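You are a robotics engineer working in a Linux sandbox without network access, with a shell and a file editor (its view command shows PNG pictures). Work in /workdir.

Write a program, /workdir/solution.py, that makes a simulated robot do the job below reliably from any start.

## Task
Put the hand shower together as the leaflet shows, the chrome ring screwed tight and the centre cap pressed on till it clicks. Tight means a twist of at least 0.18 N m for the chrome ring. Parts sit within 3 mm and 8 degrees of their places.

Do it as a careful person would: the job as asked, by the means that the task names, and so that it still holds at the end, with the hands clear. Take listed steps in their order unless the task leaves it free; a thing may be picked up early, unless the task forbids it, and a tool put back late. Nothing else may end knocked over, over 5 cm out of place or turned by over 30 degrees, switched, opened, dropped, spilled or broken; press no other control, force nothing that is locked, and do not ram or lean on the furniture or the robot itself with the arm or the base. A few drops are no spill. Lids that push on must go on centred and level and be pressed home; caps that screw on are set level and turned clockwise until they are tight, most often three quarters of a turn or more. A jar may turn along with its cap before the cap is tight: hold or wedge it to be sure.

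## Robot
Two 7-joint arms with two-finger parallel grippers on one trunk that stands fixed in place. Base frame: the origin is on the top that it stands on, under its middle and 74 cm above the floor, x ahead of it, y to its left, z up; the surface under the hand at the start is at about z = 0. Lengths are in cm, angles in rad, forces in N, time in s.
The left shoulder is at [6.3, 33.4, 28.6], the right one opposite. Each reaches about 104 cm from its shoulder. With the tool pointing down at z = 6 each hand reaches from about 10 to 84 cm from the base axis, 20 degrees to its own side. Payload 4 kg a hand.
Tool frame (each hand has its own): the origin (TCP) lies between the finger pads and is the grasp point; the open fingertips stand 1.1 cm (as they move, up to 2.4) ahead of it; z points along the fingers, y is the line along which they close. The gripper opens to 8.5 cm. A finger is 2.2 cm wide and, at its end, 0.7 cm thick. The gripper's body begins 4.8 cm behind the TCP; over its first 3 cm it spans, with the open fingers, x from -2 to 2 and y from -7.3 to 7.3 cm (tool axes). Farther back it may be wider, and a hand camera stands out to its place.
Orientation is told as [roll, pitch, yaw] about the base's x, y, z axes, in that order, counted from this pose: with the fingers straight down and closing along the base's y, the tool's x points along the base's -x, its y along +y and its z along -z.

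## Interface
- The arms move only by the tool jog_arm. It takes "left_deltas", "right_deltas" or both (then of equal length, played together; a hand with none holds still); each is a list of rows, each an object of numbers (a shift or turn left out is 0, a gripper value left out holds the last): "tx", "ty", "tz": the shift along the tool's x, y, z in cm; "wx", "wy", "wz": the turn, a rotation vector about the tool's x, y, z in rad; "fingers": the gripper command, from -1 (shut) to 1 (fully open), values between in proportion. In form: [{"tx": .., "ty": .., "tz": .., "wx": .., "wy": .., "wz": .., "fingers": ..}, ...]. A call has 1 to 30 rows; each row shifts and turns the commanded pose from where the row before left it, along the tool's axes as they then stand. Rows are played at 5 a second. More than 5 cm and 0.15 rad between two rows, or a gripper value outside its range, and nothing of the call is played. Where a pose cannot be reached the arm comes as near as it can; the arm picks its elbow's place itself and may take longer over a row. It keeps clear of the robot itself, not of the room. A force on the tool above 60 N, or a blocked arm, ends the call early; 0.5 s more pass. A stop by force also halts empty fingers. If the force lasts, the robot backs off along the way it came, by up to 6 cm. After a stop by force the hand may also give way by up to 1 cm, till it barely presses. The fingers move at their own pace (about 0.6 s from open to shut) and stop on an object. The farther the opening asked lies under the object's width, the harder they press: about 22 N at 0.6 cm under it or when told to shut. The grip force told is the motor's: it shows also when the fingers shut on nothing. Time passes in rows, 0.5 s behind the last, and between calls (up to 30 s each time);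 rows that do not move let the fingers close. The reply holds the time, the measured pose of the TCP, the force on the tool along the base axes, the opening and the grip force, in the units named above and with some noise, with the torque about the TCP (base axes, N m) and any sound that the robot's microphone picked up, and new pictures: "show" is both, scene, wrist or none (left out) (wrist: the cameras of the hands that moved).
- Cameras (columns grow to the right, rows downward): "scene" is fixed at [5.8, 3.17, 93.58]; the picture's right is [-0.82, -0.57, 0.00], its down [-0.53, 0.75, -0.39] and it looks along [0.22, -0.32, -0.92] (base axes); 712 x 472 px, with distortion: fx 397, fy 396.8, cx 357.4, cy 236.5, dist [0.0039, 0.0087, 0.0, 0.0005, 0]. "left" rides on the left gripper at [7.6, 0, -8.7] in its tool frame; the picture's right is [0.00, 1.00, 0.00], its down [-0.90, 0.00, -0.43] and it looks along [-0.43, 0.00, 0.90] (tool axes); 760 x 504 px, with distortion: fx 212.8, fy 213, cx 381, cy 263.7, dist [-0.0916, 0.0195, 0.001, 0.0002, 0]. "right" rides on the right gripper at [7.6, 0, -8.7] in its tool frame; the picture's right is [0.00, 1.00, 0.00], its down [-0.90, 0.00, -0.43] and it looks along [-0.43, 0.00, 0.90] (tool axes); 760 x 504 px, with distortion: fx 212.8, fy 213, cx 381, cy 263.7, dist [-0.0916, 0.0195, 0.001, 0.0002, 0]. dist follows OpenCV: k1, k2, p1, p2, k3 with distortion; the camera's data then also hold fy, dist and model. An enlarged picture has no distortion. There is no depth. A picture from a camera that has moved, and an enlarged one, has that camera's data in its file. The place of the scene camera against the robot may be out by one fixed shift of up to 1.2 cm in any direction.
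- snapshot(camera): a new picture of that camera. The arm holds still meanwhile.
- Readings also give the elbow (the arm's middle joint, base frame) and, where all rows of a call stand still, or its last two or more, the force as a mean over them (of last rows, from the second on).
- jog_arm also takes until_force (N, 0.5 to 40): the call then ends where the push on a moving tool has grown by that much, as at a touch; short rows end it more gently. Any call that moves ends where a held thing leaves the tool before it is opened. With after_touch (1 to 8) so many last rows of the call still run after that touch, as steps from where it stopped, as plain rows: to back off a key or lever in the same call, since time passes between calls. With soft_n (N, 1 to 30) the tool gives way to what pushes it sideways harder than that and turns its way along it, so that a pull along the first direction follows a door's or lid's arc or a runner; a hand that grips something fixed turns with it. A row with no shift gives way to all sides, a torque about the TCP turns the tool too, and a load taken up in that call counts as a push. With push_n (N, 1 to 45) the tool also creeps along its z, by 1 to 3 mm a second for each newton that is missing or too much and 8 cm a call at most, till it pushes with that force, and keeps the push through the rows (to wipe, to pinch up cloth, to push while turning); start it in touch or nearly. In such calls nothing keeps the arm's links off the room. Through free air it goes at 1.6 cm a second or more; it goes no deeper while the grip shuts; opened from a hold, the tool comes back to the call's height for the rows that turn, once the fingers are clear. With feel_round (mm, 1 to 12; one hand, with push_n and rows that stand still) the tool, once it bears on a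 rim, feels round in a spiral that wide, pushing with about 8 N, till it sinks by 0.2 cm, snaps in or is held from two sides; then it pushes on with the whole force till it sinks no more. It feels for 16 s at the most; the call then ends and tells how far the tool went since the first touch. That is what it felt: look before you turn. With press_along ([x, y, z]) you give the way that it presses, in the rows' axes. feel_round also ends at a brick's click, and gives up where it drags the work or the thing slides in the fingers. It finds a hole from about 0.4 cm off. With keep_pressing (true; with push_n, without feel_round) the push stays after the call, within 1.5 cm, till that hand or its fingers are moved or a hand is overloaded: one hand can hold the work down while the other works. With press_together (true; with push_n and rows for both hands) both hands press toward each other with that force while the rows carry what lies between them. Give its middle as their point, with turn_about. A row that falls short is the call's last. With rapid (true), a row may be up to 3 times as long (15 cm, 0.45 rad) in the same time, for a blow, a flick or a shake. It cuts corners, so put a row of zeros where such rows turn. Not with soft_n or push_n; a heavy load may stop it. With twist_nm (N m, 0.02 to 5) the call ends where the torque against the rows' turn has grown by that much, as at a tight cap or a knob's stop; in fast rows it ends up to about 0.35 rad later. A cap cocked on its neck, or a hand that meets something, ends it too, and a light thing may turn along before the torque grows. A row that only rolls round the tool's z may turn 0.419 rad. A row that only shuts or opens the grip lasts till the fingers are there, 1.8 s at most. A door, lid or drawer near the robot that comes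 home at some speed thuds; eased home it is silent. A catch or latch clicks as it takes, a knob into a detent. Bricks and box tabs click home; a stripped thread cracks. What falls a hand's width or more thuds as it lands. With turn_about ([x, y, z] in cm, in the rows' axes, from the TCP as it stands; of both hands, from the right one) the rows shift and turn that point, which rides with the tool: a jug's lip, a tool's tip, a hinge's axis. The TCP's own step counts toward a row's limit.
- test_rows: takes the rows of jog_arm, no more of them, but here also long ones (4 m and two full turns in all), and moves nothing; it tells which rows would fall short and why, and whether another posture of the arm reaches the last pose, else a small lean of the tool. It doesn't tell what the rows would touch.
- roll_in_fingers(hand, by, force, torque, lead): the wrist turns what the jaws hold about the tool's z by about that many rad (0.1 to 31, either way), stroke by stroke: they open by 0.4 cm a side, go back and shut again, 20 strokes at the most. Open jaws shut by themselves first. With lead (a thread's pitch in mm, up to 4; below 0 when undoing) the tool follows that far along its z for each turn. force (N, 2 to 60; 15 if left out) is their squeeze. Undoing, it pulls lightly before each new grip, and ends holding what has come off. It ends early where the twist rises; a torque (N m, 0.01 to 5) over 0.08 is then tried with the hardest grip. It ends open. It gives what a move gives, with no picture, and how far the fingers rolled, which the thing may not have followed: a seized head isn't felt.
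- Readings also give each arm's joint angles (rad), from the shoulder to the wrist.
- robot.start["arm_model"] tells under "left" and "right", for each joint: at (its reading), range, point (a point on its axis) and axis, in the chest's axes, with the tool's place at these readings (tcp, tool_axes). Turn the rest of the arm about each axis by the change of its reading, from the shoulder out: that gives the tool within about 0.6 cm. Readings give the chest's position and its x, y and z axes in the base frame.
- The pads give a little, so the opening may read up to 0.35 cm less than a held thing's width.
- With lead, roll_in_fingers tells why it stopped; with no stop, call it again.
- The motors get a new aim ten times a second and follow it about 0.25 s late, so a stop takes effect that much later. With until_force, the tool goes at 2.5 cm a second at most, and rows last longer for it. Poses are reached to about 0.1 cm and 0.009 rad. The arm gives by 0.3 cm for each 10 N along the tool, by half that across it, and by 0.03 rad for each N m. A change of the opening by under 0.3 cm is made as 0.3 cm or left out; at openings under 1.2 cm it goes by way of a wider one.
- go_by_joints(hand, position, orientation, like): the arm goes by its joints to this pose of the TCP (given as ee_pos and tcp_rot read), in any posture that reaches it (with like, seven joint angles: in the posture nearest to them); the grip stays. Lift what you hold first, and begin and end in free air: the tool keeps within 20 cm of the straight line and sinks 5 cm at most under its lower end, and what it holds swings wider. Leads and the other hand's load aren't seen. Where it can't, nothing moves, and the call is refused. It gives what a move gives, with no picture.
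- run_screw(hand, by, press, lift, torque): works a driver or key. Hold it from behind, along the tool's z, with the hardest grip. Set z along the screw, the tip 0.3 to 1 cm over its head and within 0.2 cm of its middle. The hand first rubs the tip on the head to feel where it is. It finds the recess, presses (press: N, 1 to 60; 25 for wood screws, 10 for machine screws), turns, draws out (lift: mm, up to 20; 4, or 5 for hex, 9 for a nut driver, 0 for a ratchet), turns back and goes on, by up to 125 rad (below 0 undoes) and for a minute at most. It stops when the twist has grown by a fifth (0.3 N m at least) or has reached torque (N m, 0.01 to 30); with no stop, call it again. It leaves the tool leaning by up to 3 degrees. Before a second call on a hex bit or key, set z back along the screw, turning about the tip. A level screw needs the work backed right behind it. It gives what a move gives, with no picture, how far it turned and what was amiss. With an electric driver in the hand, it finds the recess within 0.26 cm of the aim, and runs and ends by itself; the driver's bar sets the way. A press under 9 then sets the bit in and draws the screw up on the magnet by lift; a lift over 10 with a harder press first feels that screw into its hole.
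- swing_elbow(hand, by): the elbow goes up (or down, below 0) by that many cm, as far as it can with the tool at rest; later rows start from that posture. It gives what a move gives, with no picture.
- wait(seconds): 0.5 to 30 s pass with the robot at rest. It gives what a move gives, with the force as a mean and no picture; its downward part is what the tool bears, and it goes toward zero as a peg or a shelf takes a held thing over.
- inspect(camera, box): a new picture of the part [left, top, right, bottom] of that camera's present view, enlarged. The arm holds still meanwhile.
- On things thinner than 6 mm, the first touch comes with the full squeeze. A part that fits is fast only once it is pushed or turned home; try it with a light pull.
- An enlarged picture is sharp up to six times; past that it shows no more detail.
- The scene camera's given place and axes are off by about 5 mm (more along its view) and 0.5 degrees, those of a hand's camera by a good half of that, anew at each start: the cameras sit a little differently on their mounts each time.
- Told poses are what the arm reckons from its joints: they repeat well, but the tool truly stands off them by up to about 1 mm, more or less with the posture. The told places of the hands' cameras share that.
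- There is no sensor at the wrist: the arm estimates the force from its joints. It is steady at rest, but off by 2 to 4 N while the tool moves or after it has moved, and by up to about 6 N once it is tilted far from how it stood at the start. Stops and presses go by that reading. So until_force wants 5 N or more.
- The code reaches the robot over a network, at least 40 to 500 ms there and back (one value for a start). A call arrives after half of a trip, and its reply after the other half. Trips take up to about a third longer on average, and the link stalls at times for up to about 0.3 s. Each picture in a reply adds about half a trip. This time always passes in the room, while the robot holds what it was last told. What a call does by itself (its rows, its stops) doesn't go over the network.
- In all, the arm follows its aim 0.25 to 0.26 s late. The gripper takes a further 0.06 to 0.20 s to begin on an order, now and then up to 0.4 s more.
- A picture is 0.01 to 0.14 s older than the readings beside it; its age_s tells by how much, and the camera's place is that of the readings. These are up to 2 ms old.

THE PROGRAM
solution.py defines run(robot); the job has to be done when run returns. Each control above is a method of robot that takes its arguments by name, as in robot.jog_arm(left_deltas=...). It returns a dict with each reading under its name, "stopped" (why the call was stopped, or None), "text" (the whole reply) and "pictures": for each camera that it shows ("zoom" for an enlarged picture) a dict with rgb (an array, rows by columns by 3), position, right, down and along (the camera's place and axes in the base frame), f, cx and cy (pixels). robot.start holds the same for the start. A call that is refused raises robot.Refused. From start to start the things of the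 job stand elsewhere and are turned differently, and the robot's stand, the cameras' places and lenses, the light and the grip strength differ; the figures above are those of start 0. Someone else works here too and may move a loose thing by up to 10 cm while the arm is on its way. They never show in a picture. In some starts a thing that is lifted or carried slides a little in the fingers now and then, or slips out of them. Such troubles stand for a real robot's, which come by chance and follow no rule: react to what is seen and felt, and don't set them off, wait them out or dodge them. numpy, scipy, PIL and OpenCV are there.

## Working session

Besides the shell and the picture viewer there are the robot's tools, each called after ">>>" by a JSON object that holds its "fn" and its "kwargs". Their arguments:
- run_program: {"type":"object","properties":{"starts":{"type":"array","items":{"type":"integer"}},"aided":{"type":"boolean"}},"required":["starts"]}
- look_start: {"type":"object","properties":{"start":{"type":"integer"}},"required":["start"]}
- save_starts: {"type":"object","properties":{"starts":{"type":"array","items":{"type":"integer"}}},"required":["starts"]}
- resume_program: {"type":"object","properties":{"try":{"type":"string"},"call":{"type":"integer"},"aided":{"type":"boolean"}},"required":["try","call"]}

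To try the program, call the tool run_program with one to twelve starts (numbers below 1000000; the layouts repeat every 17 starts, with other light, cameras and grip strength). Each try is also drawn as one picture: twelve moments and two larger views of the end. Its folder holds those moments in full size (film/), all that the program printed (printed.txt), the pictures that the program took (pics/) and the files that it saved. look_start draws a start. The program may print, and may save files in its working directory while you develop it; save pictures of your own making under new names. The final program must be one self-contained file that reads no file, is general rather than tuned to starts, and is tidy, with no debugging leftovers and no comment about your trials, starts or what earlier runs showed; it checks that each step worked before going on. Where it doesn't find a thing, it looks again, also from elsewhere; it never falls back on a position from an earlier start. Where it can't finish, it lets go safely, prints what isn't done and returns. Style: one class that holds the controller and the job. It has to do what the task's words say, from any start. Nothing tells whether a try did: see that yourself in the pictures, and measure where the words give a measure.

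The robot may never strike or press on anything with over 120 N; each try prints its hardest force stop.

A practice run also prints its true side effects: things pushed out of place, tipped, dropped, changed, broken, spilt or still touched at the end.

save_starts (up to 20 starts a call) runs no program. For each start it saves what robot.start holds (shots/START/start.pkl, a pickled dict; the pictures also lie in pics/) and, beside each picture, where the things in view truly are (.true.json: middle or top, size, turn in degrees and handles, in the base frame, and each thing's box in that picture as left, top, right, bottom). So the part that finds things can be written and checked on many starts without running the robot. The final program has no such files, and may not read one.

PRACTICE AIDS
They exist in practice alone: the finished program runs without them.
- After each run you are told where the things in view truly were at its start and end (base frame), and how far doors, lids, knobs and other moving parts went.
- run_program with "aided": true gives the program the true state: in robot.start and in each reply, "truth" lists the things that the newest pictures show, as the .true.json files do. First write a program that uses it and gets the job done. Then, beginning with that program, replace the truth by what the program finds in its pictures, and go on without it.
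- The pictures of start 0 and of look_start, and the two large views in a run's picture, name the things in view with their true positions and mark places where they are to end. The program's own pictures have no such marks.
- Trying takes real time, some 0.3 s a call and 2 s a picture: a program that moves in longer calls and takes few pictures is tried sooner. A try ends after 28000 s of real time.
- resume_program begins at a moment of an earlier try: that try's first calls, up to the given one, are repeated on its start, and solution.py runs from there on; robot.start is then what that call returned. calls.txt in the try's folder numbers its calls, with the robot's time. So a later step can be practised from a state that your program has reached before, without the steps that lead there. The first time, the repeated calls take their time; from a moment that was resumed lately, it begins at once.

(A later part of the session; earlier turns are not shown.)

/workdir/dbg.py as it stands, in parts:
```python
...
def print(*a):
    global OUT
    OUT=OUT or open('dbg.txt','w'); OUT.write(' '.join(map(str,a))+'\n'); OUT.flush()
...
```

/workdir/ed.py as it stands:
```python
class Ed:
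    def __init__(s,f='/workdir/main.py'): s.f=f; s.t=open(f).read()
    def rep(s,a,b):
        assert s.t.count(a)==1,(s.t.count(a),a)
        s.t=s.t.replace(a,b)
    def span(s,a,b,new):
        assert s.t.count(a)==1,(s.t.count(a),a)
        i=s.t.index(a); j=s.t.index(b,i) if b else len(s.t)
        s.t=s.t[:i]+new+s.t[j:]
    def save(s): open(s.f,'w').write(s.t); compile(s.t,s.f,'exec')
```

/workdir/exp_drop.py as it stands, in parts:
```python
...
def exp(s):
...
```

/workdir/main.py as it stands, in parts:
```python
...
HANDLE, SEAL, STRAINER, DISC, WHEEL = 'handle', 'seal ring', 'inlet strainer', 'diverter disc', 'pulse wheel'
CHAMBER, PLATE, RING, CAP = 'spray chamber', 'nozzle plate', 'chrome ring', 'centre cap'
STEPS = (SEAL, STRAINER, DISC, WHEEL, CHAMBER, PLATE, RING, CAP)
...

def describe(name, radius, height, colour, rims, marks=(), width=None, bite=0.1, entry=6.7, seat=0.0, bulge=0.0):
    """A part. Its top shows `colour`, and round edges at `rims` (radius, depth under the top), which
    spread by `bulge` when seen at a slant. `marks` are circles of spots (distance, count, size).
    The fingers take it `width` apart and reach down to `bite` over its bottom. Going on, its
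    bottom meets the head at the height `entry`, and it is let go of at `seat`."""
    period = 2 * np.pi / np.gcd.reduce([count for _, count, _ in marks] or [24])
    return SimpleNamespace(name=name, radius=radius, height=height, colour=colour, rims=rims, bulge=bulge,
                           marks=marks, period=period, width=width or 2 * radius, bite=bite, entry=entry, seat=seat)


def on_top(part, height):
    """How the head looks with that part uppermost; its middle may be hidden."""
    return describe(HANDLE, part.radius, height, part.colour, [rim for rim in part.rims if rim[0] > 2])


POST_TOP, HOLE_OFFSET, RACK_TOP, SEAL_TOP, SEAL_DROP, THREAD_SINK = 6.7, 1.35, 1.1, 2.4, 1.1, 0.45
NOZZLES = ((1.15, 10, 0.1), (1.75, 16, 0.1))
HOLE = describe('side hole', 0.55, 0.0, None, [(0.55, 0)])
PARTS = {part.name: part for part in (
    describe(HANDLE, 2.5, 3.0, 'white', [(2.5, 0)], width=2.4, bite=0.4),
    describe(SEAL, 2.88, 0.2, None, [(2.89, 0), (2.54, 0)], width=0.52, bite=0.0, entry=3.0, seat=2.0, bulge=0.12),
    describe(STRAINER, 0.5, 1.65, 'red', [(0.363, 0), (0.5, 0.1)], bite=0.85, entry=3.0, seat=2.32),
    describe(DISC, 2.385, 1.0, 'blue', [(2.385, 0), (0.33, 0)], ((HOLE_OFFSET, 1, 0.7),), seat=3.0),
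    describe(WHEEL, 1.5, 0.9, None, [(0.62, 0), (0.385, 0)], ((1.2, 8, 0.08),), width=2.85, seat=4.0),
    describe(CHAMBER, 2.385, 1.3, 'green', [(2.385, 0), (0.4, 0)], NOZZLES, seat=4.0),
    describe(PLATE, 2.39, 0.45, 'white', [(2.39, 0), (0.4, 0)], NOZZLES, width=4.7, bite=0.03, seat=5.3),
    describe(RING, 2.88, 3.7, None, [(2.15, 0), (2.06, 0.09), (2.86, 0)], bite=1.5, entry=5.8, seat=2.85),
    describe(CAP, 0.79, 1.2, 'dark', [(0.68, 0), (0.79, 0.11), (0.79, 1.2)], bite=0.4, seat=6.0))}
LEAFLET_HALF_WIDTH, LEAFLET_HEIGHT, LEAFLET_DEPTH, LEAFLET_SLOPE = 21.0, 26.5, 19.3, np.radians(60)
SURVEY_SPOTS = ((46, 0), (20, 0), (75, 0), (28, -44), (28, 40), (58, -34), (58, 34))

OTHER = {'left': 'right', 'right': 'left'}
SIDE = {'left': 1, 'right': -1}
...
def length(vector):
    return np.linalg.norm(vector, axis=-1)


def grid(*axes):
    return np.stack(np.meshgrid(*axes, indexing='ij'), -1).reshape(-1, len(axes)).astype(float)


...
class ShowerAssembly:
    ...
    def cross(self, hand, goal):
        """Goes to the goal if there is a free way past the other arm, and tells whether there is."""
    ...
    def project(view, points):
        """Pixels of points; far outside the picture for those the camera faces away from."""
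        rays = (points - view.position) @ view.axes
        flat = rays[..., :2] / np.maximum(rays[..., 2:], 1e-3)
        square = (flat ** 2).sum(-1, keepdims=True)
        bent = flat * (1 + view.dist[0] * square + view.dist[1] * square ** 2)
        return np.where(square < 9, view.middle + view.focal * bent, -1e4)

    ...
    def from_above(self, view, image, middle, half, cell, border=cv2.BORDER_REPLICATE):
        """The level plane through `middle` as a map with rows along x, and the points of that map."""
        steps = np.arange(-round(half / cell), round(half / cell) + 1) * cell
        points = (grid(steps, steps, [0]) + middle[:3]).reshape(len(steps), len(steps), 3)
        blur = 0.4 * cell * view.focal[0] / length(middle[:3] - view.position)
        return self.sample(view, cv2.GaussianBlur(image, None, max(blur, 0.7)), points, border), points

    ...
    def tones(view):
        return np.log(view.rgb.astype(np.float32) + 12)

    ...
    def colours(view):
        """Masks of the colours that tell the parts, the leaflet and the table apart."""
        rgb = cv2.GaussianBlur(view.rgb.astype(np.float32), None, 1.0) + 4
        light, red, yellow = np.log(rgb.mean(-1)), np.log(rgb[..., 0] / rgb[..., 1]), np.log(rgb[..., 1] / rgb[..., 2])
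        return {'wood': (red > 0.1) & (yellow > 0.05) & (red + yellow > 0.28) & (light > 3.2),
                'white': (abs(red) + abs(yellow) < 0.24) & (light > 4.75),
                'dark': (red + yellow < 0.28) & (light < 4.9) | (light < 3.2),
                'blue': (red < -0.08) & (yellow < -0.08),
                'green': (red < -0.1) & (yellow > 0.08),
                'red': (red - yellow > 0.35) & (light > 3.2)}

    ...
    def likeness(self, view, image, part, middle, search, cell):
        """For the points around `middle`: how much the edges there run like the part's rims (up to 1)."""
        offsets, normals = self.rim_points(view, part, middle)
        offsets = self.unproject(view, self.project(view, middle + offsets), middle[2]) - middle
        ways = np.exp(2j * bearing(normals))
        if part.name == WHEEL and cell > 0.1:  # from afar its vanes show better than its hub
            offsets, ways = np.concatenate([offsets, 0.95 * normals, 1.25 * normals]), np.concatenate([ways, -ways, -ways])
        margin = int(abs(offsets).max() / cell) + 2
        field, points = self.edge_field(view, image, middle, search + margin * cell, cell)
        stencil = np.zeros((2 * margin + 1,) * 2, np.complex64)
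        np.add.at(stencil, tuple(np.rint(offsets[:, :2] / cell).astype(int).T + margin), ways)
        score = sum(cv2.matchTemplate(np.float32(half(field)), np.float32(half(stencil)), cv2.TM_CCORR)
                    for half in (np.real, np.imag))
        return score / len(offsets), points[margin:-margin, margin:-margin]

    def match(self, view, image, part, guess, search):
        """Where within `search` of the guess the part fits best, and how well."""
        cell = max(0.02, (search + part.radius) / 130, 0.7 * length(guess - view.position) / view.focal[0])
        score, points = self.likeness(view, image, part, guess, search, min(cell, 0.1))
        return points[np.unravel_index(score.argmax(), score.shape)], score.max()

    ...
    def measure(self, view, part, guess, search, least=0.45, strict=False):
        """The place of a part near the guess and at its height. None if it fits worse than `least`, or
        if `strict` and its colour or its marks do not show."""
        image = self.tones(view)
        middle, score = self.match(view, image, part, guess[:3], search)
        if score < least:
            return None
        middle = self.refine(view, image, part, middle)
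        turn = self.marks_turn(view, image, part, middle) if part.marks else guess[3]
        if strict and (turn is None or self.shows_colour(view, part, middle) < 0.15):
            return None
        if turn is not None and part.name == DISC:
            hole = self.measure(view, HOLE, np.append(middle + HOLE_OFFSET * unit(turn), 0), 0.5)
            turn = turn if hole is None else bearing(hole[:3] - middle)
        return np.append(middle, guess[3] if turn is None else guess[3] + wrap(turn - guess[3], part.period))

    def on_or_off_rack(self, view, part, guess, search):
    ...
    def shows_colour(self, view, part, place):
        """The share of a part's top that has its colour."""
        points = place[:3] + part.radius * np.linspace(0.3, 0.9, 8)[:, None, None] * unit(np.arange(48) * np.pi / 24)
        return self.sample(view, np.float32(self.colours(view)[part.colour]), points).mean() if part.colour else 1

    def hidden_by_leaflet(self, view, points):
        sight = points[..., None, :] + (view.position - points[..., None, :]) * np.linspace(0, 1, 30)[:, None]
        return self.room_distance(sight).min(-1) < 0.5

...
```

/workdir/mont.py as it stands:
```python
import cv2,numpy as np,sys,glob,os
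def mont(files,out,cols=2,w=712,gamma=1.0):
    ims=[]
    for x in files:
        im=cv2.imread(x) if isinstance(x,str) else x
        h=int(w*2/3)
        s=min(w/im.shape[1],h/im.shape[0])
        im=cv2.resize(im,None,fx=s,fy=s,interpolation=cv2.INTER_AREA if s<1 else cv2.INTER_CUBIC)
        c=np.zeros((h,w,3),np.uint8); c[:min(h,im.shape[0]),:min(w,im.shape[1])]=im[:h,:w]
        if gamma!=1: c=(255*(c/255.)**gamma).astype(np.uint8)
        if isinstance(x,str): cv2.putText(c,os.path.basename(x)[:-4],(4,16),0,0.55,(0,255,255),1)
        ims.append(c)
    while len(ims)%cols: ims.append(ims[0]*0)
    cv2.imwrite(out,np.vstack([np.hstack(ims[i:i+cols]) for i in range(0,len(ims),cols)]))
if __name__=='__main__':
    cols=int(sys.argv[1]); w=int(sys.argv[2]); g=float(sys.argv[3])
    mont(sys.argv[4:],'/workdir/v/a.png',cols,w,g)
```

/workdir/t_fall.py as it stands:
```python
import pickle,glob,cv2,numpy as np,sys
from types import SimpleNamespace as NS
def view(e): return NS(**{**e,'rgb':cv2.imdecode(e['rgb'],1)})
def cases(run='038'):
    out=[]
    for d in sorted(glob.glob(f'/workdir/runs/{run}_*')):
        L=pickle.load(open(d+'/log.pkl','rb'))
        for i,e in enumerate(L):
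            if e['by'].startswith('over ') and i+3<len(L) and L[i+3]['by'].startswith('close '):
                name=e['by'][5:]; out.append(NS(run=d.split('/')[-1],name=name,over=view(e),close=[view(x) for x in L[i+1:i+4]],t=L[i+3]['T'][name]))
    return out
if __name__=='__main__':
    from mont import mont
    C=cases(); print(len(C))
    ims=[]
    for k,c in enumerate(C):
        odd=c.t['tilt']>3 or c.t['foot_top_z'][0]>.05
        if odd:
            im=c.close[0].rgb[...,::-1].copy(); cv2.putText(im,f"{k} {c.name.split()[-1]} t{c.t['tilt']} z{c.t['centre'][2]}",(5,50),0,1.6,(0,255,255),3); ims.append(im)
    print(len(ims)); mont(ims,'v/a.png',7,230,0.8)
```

```bash
cd /workdir && python3 - <<'E'
from ed import Ed
e=Ed()
# ---- descriptions
e.span("def describe(","def on_top",'''def describe(name, radius, height, colour, rims, **details):
    """A part. Its top shows `colour`, and round edges at `rims` (radius, depth under the top), which
    spread by `bulge` when seen at a slant. `marks` are circles of spots (distance, count, size),
    `vanes` distances at which its edges run outward, `tint` the colour that fills its outline, and
    `hollow` the radius of an edge that shows only when it lies upside down.
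    The fingers take it `width` apart and reach down to `bite` over its bottom. Going on, its
    bottom meets the head at the height `entry`, and it is let go of at `seat`."""
    part = SimpleNamespace(name=name, radius=radius, height=height, colour=colour, rims=rims, bulge=0.0, marks=(),
                           vanes=(), tint=colour, hollow=None, width=2 * radius, bite=0.1, entry=POST_TOP, seat=0.0)
    vars(part).update(details)
    part.period = 2 * np.pi / np.gcd.reduce([count for _, count, _ in part.marks] or [24])
    return part


''')
e.span("PARTS = {part.name","LEAFLET_HALF_WIDTH,",'''PARTS = {part.name: part for part in (
    describe(HANDLE, 2.5, 3.0, 'white', [(2.5, 0)], width=2.4, bite=0.4),
    describe(SEAL, 2.88, 0.2, None, [(2.89, 0), (2.54, 0)], bulge=0.12, tint='dark',
             width=0.52, bite=0.0, entry=3.0, seat=2.0),
    describe(STRAINER, 0.5, 1.65, 'red', [(0.363, 0), (0.5, 0.1)], bite=0.85, entry=3.0, seat=2.32),
    describe(DISC, 2.385, 1.0, 'blue', [(2.385, 0), (0.33, 0)], marks=((HOLE_OFFSET, 1, 0.7),), seat=3.0),
    describe(WHEEL, 1.5, 0.9, None, [(0.62, 0), (0.385, 0)], marks=((1.2, 8, 0.08),), vanes=(0.95, 1.25),
             tint='orange', width=2.85, seat=4.0),
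    describe(CHAMBER, 2.385, 1.3, 'green', [(2.385, 0), (0.4, 0)], marks=NOZZLES, hollow=1.85, seat=4.0),
    describe(PLATE, 2.39, 0.45, 'white', [(2.39, 0), (0.4, 0)], marks=NOZZLES, width=4.7, bite=0.03, seat=5.3),
    describe(RING, 2.88, 3.7, None, [(2.15, 0), (2.06, 0.09), (2.86, 0)], hollow=2.5, bite=1.5, entry=5.8, seat=2.85),
    describe(CAP, 0.79, 1.2, 'dark', [(0.68, 0), (0.79, 0.11), (0.79, 1.2)], hollow=0.35, bite=0.4, seat=6.0))}
REVERSIBLE = (SEAL, DISC, WHEEL)
''')
e.rep("""                'red': (red - yellow > 0.35) & (light > 3.2)}""","""                'red': (red - yellow > 0.35) & (light > 3.2),
                'orange': (red > np.median(red) + 0.2) & (rgb[..., 0] > 50)}""")
e.rep("""        if part.name == WHEEL and cell > 0.1:  # from afar its vanes show better than its hub
            offsets, ways = np.concatenate([offsets, 0.95 * normals, 1.25 * normals]), np.concatenate([ways, -ways, -ways])
""","""        if cell > 0.1:  # from afar the wheel's vanes show better than its hub
            offsets = np.concatenate([offsets, *(distance * normals for distance in part.vanes)])
            ways = np.concatenate([ways, *(-ways for _ in part.vanes)])
""")
e.rep("""        if `strict` and its colour or its marks do not show.\"\"\"""","""        if `strict` and its colour or its marks do not show or its hollow does.\"\"\"""")
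e.rep("""        if strict and (turn is None or self.shows_colour(view, part, middle) < 0.15):
            return None
""","""        if strict and (turn is None or self.shows_colour(view, part, middle) < 0.15):
            return None
        if strict and part.hollow:
            underside = describe(part.name, part.radius, part.height, None, [(part.hollow, 0)])
            if self.match(view, image, underside, middle, 0.04)[1] > 0.6:
                return None
""")
e.rep('''    def hidden_by_leaflet(self, view, points):''','''    def silhouette(self, view, part, poses):
        """For each pose of a part (centre, axis): pixels on the edges that the view would show, and
        the way out of the part across each, as long as that piece of edge."""
        circle, front = np.arange(24) * np.pi / 12, np.linspace(-1.3, 1.3, 11)
        rims = [rim for rim in (*part.rims, (part.hollow, 0)) if rim[0] and rim[1] < 0.5]
        edges = [grid([radius], circle, [0.5 - depth / part.height], [0]) for radius, depth in rims]
        if part.vanes:
            edges += [grid(part.vanes, circle, [0.5], [1]), grid([part.width / 2], front, [0], [2])]
        else:
            edges += [grid([part.radius], front, [-0.5], [0]), grid([part.radius], [-1.57, 1.57], front[::2] / 4, [2])]
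        radius, angle, level, kind = np.vstack(edges).T[..., None]
        centre, sight = poses[:, None, :3], view.position - poses[:, None, :3]
        axis = poses[:, None, 3:] * np.sign((sight * poses[:, None, 3:]).sum(-1, keepdims=True))
        aside = normalised(np.cross(axis, sight))
        out = np.cos(angle) * np.cross(aside, axis) + np.sin(angle) * aside
        points = centre + radius * out + level * part.height * axis
        along = np.choose(kind.astype(int), [radius * np.cross(axis, out), out, 0.55 * part.height * axis])
        pixels = self.project(view, points)
        across = (self.project(view, points + 0.02 * along) - pixels) @ [1j, -1]
        outward = (pixels - self.project(view, centre)) @ [1, 1j] * np.sign(radius[:, 0] - 0.9 * part.radius)
        return pixels, across * np.sign((across * outward.conj()).real)

    def pose_in_space(self, views, part, guess):
        """The centre and axis of a part that lies anyhow near the guess, and how well they fit the views.
        Random poses are bred against less and less blurred maps of the edges and of the part's tint."""
        cell, maps = 0.035, []
        for view in views:
            shrink = min(length(guess - view.position) / view.focal[0] / cell, 1)
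            image = np.dstack([self.tones(view), self.colours(view).get(part.tint, np.zeros(view.rgb.shape[:2], bool))])
            image = cv2.resize(image, None, fx=shrink, fy=shrink, interpolation=cv2.INTER_AREA)
            down, right = np.gradient(cv2.GaussianBlur(image, None, 1.0), axis=(0, 1))
            field = ((right + 1j * down) ** 2)[..., :3].sum(2)
            field = np.dstack([field.real, field.imag]) / (abs(field)[..., None] + 0.0005)
            field -= cv2.GaussianBlur(field, None, 1.2 / cell)  # takes out the grain of the wood
            maps.append((shrink, np.float32(np.dstack([field, right[..., 3], down[..., 3]]))))
        poses = np.column_stack([guess + self.random.uniform(-2.8, 2.8, (14000, 3)), self.random.normal(size=(14000, 3))])
        for blur in np.geomspace(0.26 * np.sqrt(part.radius), 0.03, 13) / cell:
            poses[:, 3:], score = normalised(poses[:, 3:]), 0
            for view, (shrink, image) in zip(views, maps):
                pixels, across = self.silhouette(view, part, poses)
                found = cv2.remap(cv2.GaussianBlur(image, None, blur), np.float32((pixels + 0.5) * shrink - 0.5),
                                  None, cv2.INTER_LINEAR)
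                way = np.exp(-1j * np.angle(across))
                edge = (found[..., :2] @ [1, 1j] * way ** 2).real * np.hypot(1, blur / 2)
                tint = -(found[..., 2:] @ [1, 1j] * way).real * np.hypot(1, blur) * 2.5
                score += np.average(np.minimum(edge, 1) + tint, 1, abs(across) + 1e-9) / len(views)
            best = poses[np.argsort(-score)[:150]]
            change = self.random.standard_t(2, (1500, 6)) * 0.6 * blur * cell / np.repeat([1, part.radius], 3)
            poses = np.vstack([best, np.tile(best, (10, 1)) + change])
        return best[0, :3], best[0, 3:], score.max()

    def shows_top(self, view, part, centre, axis):
        """Whether the view shows the part's top at the end that the axis points out of."""
        frame = Rotation.align_vectors([axis], [[0, 0, 1]])[0].as_matrix()
        facing = SimpleNamespace(**{**vars(view), 'position': (view.position - centre) @ frame,
                                    'axes': frame.T @ view.axes})
        top = np.array([0, 0, part.height / 2, 0])
        return normalised(facing.position)[2] > 0.3 and self.measure(facing, part, top, 0.4, 0.6, True) is not None

    def hidden_by_leaflet(self, view, points):''')
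e.rep('''def grid(*axes):''','''def normalised(vector):
    return vector / length(vector)[..., None]


def grid(*axes):''')
e.save()
E
cat > t_space.py <<'E'
import sys,time,pickle,numpy as np,cv2
import main
from main import *
from t_fall import cases
np.set_printoptions(precision=2,suppress=True,linewidth=200)
class S(ShowerAssembly):
    def __init__(s): s.random=np.random.default_rng(0)
def pos(k):
    c=C[k]; s=S(); part=PARTS[c.name]; g=c.close[0].guess.copy(); g[2]=3; t=time.time()
    p,ax,sc=s.pose_in_space(c.close,part,g)
    tilt=np.degrees(np.arccos(abs(ax[2]))); tt=min(c.t['tilt'],180-c.t['tilt']); e=p-c.t['centre']; ax=ax*np.sign(ax[2])
    bad=length(e)>.35 or abs(tilt-tt)>8
    up=[sum(s.shows_top(v,part,p,ax*g) for v in c.close) for g in (1,-1)]
    return f"{k} {c.name.split()[0]} t{c.t['tilt']} e{length(e):.2f} {tilt-tt:.0f} sc {sc:.2f} up{up} {'BAD' if bad else ''}"
def neg(a):
    k,name=a; c=C[k]; s=S(); part=PARTS[name]; g=c.close[0].guess.copy(); g[2]=3
    p,ax,sc=s.pose_in_space(c.close,part,g)
    t=c.close[-1].T[name]
    return name,(0 if length(p-t['centre'])<1 else round(float(sc),2),k,c.name.split()[0],round(float(length(p-c.t['centre'])),1))
if __name__=='__main__':
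    import multiprocessing as mp,os
    cv2.setNumThreads(1)
    C=cases()
    with mp.Pool(2) as P:
        if sys.argv[1]=='pos':
            for i,l in enumerate(P.map(pos,sorted([k for k in range(len(C)) if len(sys.argv)<3 or C[k].name.split()[0] in sys.argv[2:]],key=lambda k:C[k].name))): print('%-50s'%l,end='\n' if i%3==2 else '')
        else:
            R=P.map(neg,[(k,n) for n in STEPS for k in range(STEPS.index(n)%3,len(C),3) if C[k].name!=n])
            for n in STEPS: print(n,sorted([r for m,r in R if m==n])[::-1][:6])
E
OMP_NUM_THREADS=1 python3 t_space.py pos; echo;  OMP_NUM_THREADS=1 python3 t_space.py neg
```

```text
2 centre t86 e0.35 -8 sc 0.92 up[np.int64(1), np.int64(0)] 19 centre t0 e0.11 2 sc 0.96 up[3, np.int64(0)]   26 centre t0 e0.22 0 sc 1.04 up[3, np.int64(0)]   
37 centre t180 e0.03 7 sc 1.00 up[2, np.int64(0)] 47 centre t180 e0.09 6 sc 1.05 up[1, np.int64(0)] 8 chrome t11 e0.10 -4 sc 0.52 up[3, np.int64(0)]  
20 chrome t0 e0.06 2 sc 0.56 up[3, np.int64(0)]   25 chrome t27 e0.23 -2 sc 0.57 up[3, np.int64(0)] 35 chrome t174 e0.08 -2 sc 0.43 up[0, np.int64(0)] 
48 chrome t0 e0.13 1 sc 0.56 up[3, np.int64(0)]   3 diverter t0 e0.13 1 sc 1.49 up[3, np.int64(0)]  9 diverter t0 e0.10 1 sc 1.35 up[3, np.int64(0)]  
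22 diverter t0 e0.05 2 sc 1.45 up[3, np.int64(0)] 31 diverter t180 e0.10 1 sc 1.41 up[3, np.int64(0)] 38 diverter t180 e0.15 2 sc 1.39 up[3, np.int64(0)] 
50 diverter t7 e0.05 -1 sc 1.27 up[3, np.int64(0)] 4 inlet t90 e0.24 -2 sc 1.12 up[np.int64(1), np.int64(0)] 10 inlet t0 e0.09 3 sc 1.07 up[2, np.int64(0)]    
27 inlet t90 e0.27 -7 sc 1.08 up[np.int64(0), np.int64(0)] 32 inlet t90 e0.30 -1 sc 1.10 up[np.int64(1), np.int64(0)] 36 inlet t90 e0.09 -3 sc 0.99 up[np.int64(1), np.int64(0)] 
46 inlet t90 e0.26 -3 sc 1.08 up[np.int64(1), np.int64(0)] 6 nozzle t0 e0.19 0 sc 1.47 up[3, np.int64(0)]    13 nozzle t60 e3.34 -50 sc 0.56 up[0, np.int64(0)] BAD
15 nozzle t6 e0.10 1 sc 1.46 up[3, np.int64(0)]   18 nozzle t0 e0.18 2 sc 1.54 up[3, np.int64(0)]   30 nozzle t6 e0.05 1 sc 1.52 up[3, np.int64(0)]   
34 nozzle t0 e0.18 2 sc 1.57 up[3, np.int64(0)]   44 nozzle t18 e0.08 -1 sc 1.60 up[3, np.int64(0)] 11 pulse t0 e0.26 10 sc 0.56 up[3, np.int64(0)] BAD
16 pulse t90 e1.15 -18 sc 0.54 up[np.int64(0), np.int64(0)] BAD23 pulse t0 e2.94 87 sc 0.64 up[np.int64(0), np.int64(0)] BAD28 pulse t0 e1.95 69 sc 0.62 up[np.int64(0), np.int64(0)] BAD
39 pulse t21 e3.57 63 sc 0.51 up[np.int64(0), np.int64(0)] BAD45 pulse t0 e3.94 79 sc 0.50 up[np.int64(0), np.int64(0)] BAD0 seal t41 e0.18 -3 sc 1.12 up[3, np.int64(0)]    
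5 seal t12 e0.22 1 sc 1.43 up[3, np.int64(0)]     12 seal t46 e0.16 -4 sc 0.99 up[3, np.int64(0)]   14 seal t35 e0.12 -2 sc 1.09 up[3, np.int64(0)]   
17 seal t0 e0.22 3 sc 1.49 up[3, np.int64(0)]     24 seal t19 e0.16 -1 sc 1.25 up[3, np.int64(0)]   29 seal t44 e0.11 -2 sc 1.07 up[3, np.int64(0)]   
33 seal t52 e0.09 -3 sc 0.77 up[2, np.int64(0)]   41 seal t43 e0.22 -2 sc 1.05 up[3, np.int64(0)]   43 seal t20 e0.21 -1 sc 1.32 up[3, np.int64(0)]   
1 spray t180 e0.19 3 sc 1.05 up[0, np.int64(0)]   7 spray t180 e0.23 1 sc 1.09 up[1, np.int64(0)]   21 spray t0 e0.10 3 sc 0.94 up[3, np.int64(0)]    
40 spray t180 e0.07 1 sc 1.13 up[1, np.int64(0)]  42 spray t53 e0.11 0 sc 0.86 up[3, np.int64(0)]   49 spray t0 e0.09 2 sc 0.91 up[3, np.int64(0)]    

seal ring [(0.72, 48, 'chrome', 1.7), (0.66, 18, 'nozzle', 0.5), (0.64, 9, 'diverter', 0.2), (0.61, 6, 'nozzle', 0.5), (0.59, 30, 'nozzle', 0.3), (0.56, 21, 'spray', 0.5)]
inlet strainer [(0.68, 22, 'diverter', 1.3), (0.66, 31, 'diverter', 1.6), (0.63, 25, 'chrome', 2.9), (0.62, 37, 'centre', 0.5), (0.62, 28, 'pulse', 0.6), (0.58, 40, 'spray', 1.2)]
diverter disc [(0.9, 44, 'nozzle', 0.4), (0.72, 17, 'seal', 0.9), (0.67, 5, 'seal', 1.2), (0.6, 41, 'seal', 0.4), (0.53, 14, 'seal', 0.5), (0.5, 35, 'chrome', 1.2)]
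pulse wheel [(0.73, 9, 'diverter', 2.9), (0.67, 21, 'spray', 4.2), (0.62, 24, 'seal', 4.9), (0.62, 3, 'diverter', 3.9), (0.62, 0, 'seal', 2.3), (0.58, 18, 'nozzle', 2.0)]
spray chamber [(0.63, 22, 'diverter', 0.3), (0.62, 34, 'nozzle', 0.2), (0.62, 31, 'diverter', 0.3), (0.61, 46, 'inlet', 3.5), (0.42, 43, 'seal', 1.0), (0.42, 19, 'centre', 3.9)]
nozzle plate [(0.86, 38, 'diverter', 0.3), (0.81, 50, 'diverter', 0.2), (0.74, 17, 'seal', 0.5), (0.69, 5, 'seal', 1.0), (0.65, 35, 'chrome', 1.0), (0.65, 29, 'seal', 0.2)]
chrome ring [(0.5, 24, 'seal', 2.0), (0.48, 3, 'diverter', 4.3), (0.43, 33, 'seal', 1.6), (0.41, 12, 'seal', 1.8), (0.4, 39, 'pulse', 4.1), (0.4, 18, 'nozzle', 0.7)]
centre cap [(0.74, 22, 'diverter', 3.1), (0.73, 49, 'spray', 3.0), (0.73, 4, 'inlet', 0.2), (0.7, 46, 'inlet', 0.2), (0.68, 28, 'pulse', 1.7), (0.68, 25, 'chrome', 3.3)]
```

```bash
cd /workdir && cat > t_tmp.py <<'E'
from t_space import *
from mont import mont
C=cases(); s=S(); ims=[]
for k in (37,47,26,1,7,35):
    c=C[k]; part=PARTS[c.name]
    for v in c.close[:2]:
        mid=np.array(c.t['centre'])+[0,0,part.height/2]; mid=s.match(v,s.tones(v),describe('x',part.radius,1,None,[(part.radius-.02,0)]),mid,.3)[0]
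        im=s.from_above(v,v.rgb,mid,part.radius*1.3,part.radius/120)[0][...,::-1].copy(); ims.append(im)
        R=np.arange(.2,1,.04)*part.radius
        print(k,c.name,' '.join('%.2f:%.2f'%(r,q) for r in R if (q:=s.match(v,s.tones(v),describe('x',part.radius,1,None,[(r,0)]),mid,.04)[1])>.3))
mont(ims,'v/a.png',4,330,.5)
E
python3 t_tmp.py
```

```text
37 centre cap 0.22:0.45 0.25:0.54 0.28:0.68 0.32:0.84 0.35:0.84 0.38:0.94 0.41:0.96 0.44:0.98 0.47:0.88 0.51:0.45 0.66:0.43 0.70:0.56 0.73:0.90 0.76:0.94
37 centre cap 0.25:0.42 0.28:0.78 0.32:0.93 0.35:0.90 0.38:0.70 0.41:0.63 0.44:0.76 0.47:0.63 0.51:0.37 0.54:0.30 0.66:0.37 0.70:0.56 0.73:0.85 0.76:0.90
47 centre cap 0.19:0.34 0.22:0.50 0.25:0.59 0.28:0.75 0.32:0.90 0.35:0.94 0.38:0.95 0.41:0.93 0.44:0.95 0.47:0.85 0.51:0.43 0.54:0.31 0.63:0.35 0.66:0.51 0.70:0.71 0.73:0.93 0.76:0.95
47 centre cap 0.22:0.34 0.25:0.53 0.28:0.89 0.32:0.97 0.35:0.95 0.38:0.83 0.41:0.66 0.44:0.85 0.47:0.72 0.51:0.43 0.54:0.33 0.66:0.39 0.70:0.65 0.73:0.89 0.76:0.92
26 centre cap 0.57:0.39 0.60:0.47 0.63:0.84 0.66:0.98 0.70:0.98 0.73:0.97 0.76:0.96
26 centre cap 0.51:0.33 0.54:0.39 0.57:0.44 0.60:0.49 0.63:0.60 0.66:0.74 0.70:0.73 0.73:0.85 0.76:0.95
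1 spray chamber 0.48:0.39 0.95:0.36 1.05:0.46 1.14:0.58 1.24:0.55 1.34:0.53 1.43:0.62 1.53:0.67 1.62:0.68 1.72:0.94 1.81:0.98 1.91:0.73 2.29:0.49
1 spray chamber 1.05:0.34 1.14:0.41 1.24:0.49 1.34:0.44 1.43:0.41 1.53:0.45 1.62:0.46 1.72:0.77 1.81:0.98 1.91:0.61 2.29:0.43
7 spray chamber 0.48:0.44 0.95:0.32 1.05:0.37 1.14:0.43 1.24:0.54 1.34:0.63 1.43:0.65 1.53:0.60 1.62:0.58 1.72:0.83 1.81:0.98 1.91:0.69 2.29:0.52
7 spray chamber 0.76:0.41 0.86:0.46 0.95:0.36 1.05:0.36 1.14:0.32 1.24:0.37 1.34:0.37 1.62:0.40 1.72:0.67 1.81:0.96 1.91:0.87 2.29:0.51
35 chrome ring 1.73:0.34 1.96:0.37 2.07:0.51 2.19:0.47 2.42:0.64 2.53:0.97 2.65:0.81 2.76:0.67
35 chrome ring 2.30:0.33 2.42:0.79 2.53:0.75 2.65:0.76 2.76:0.69
```

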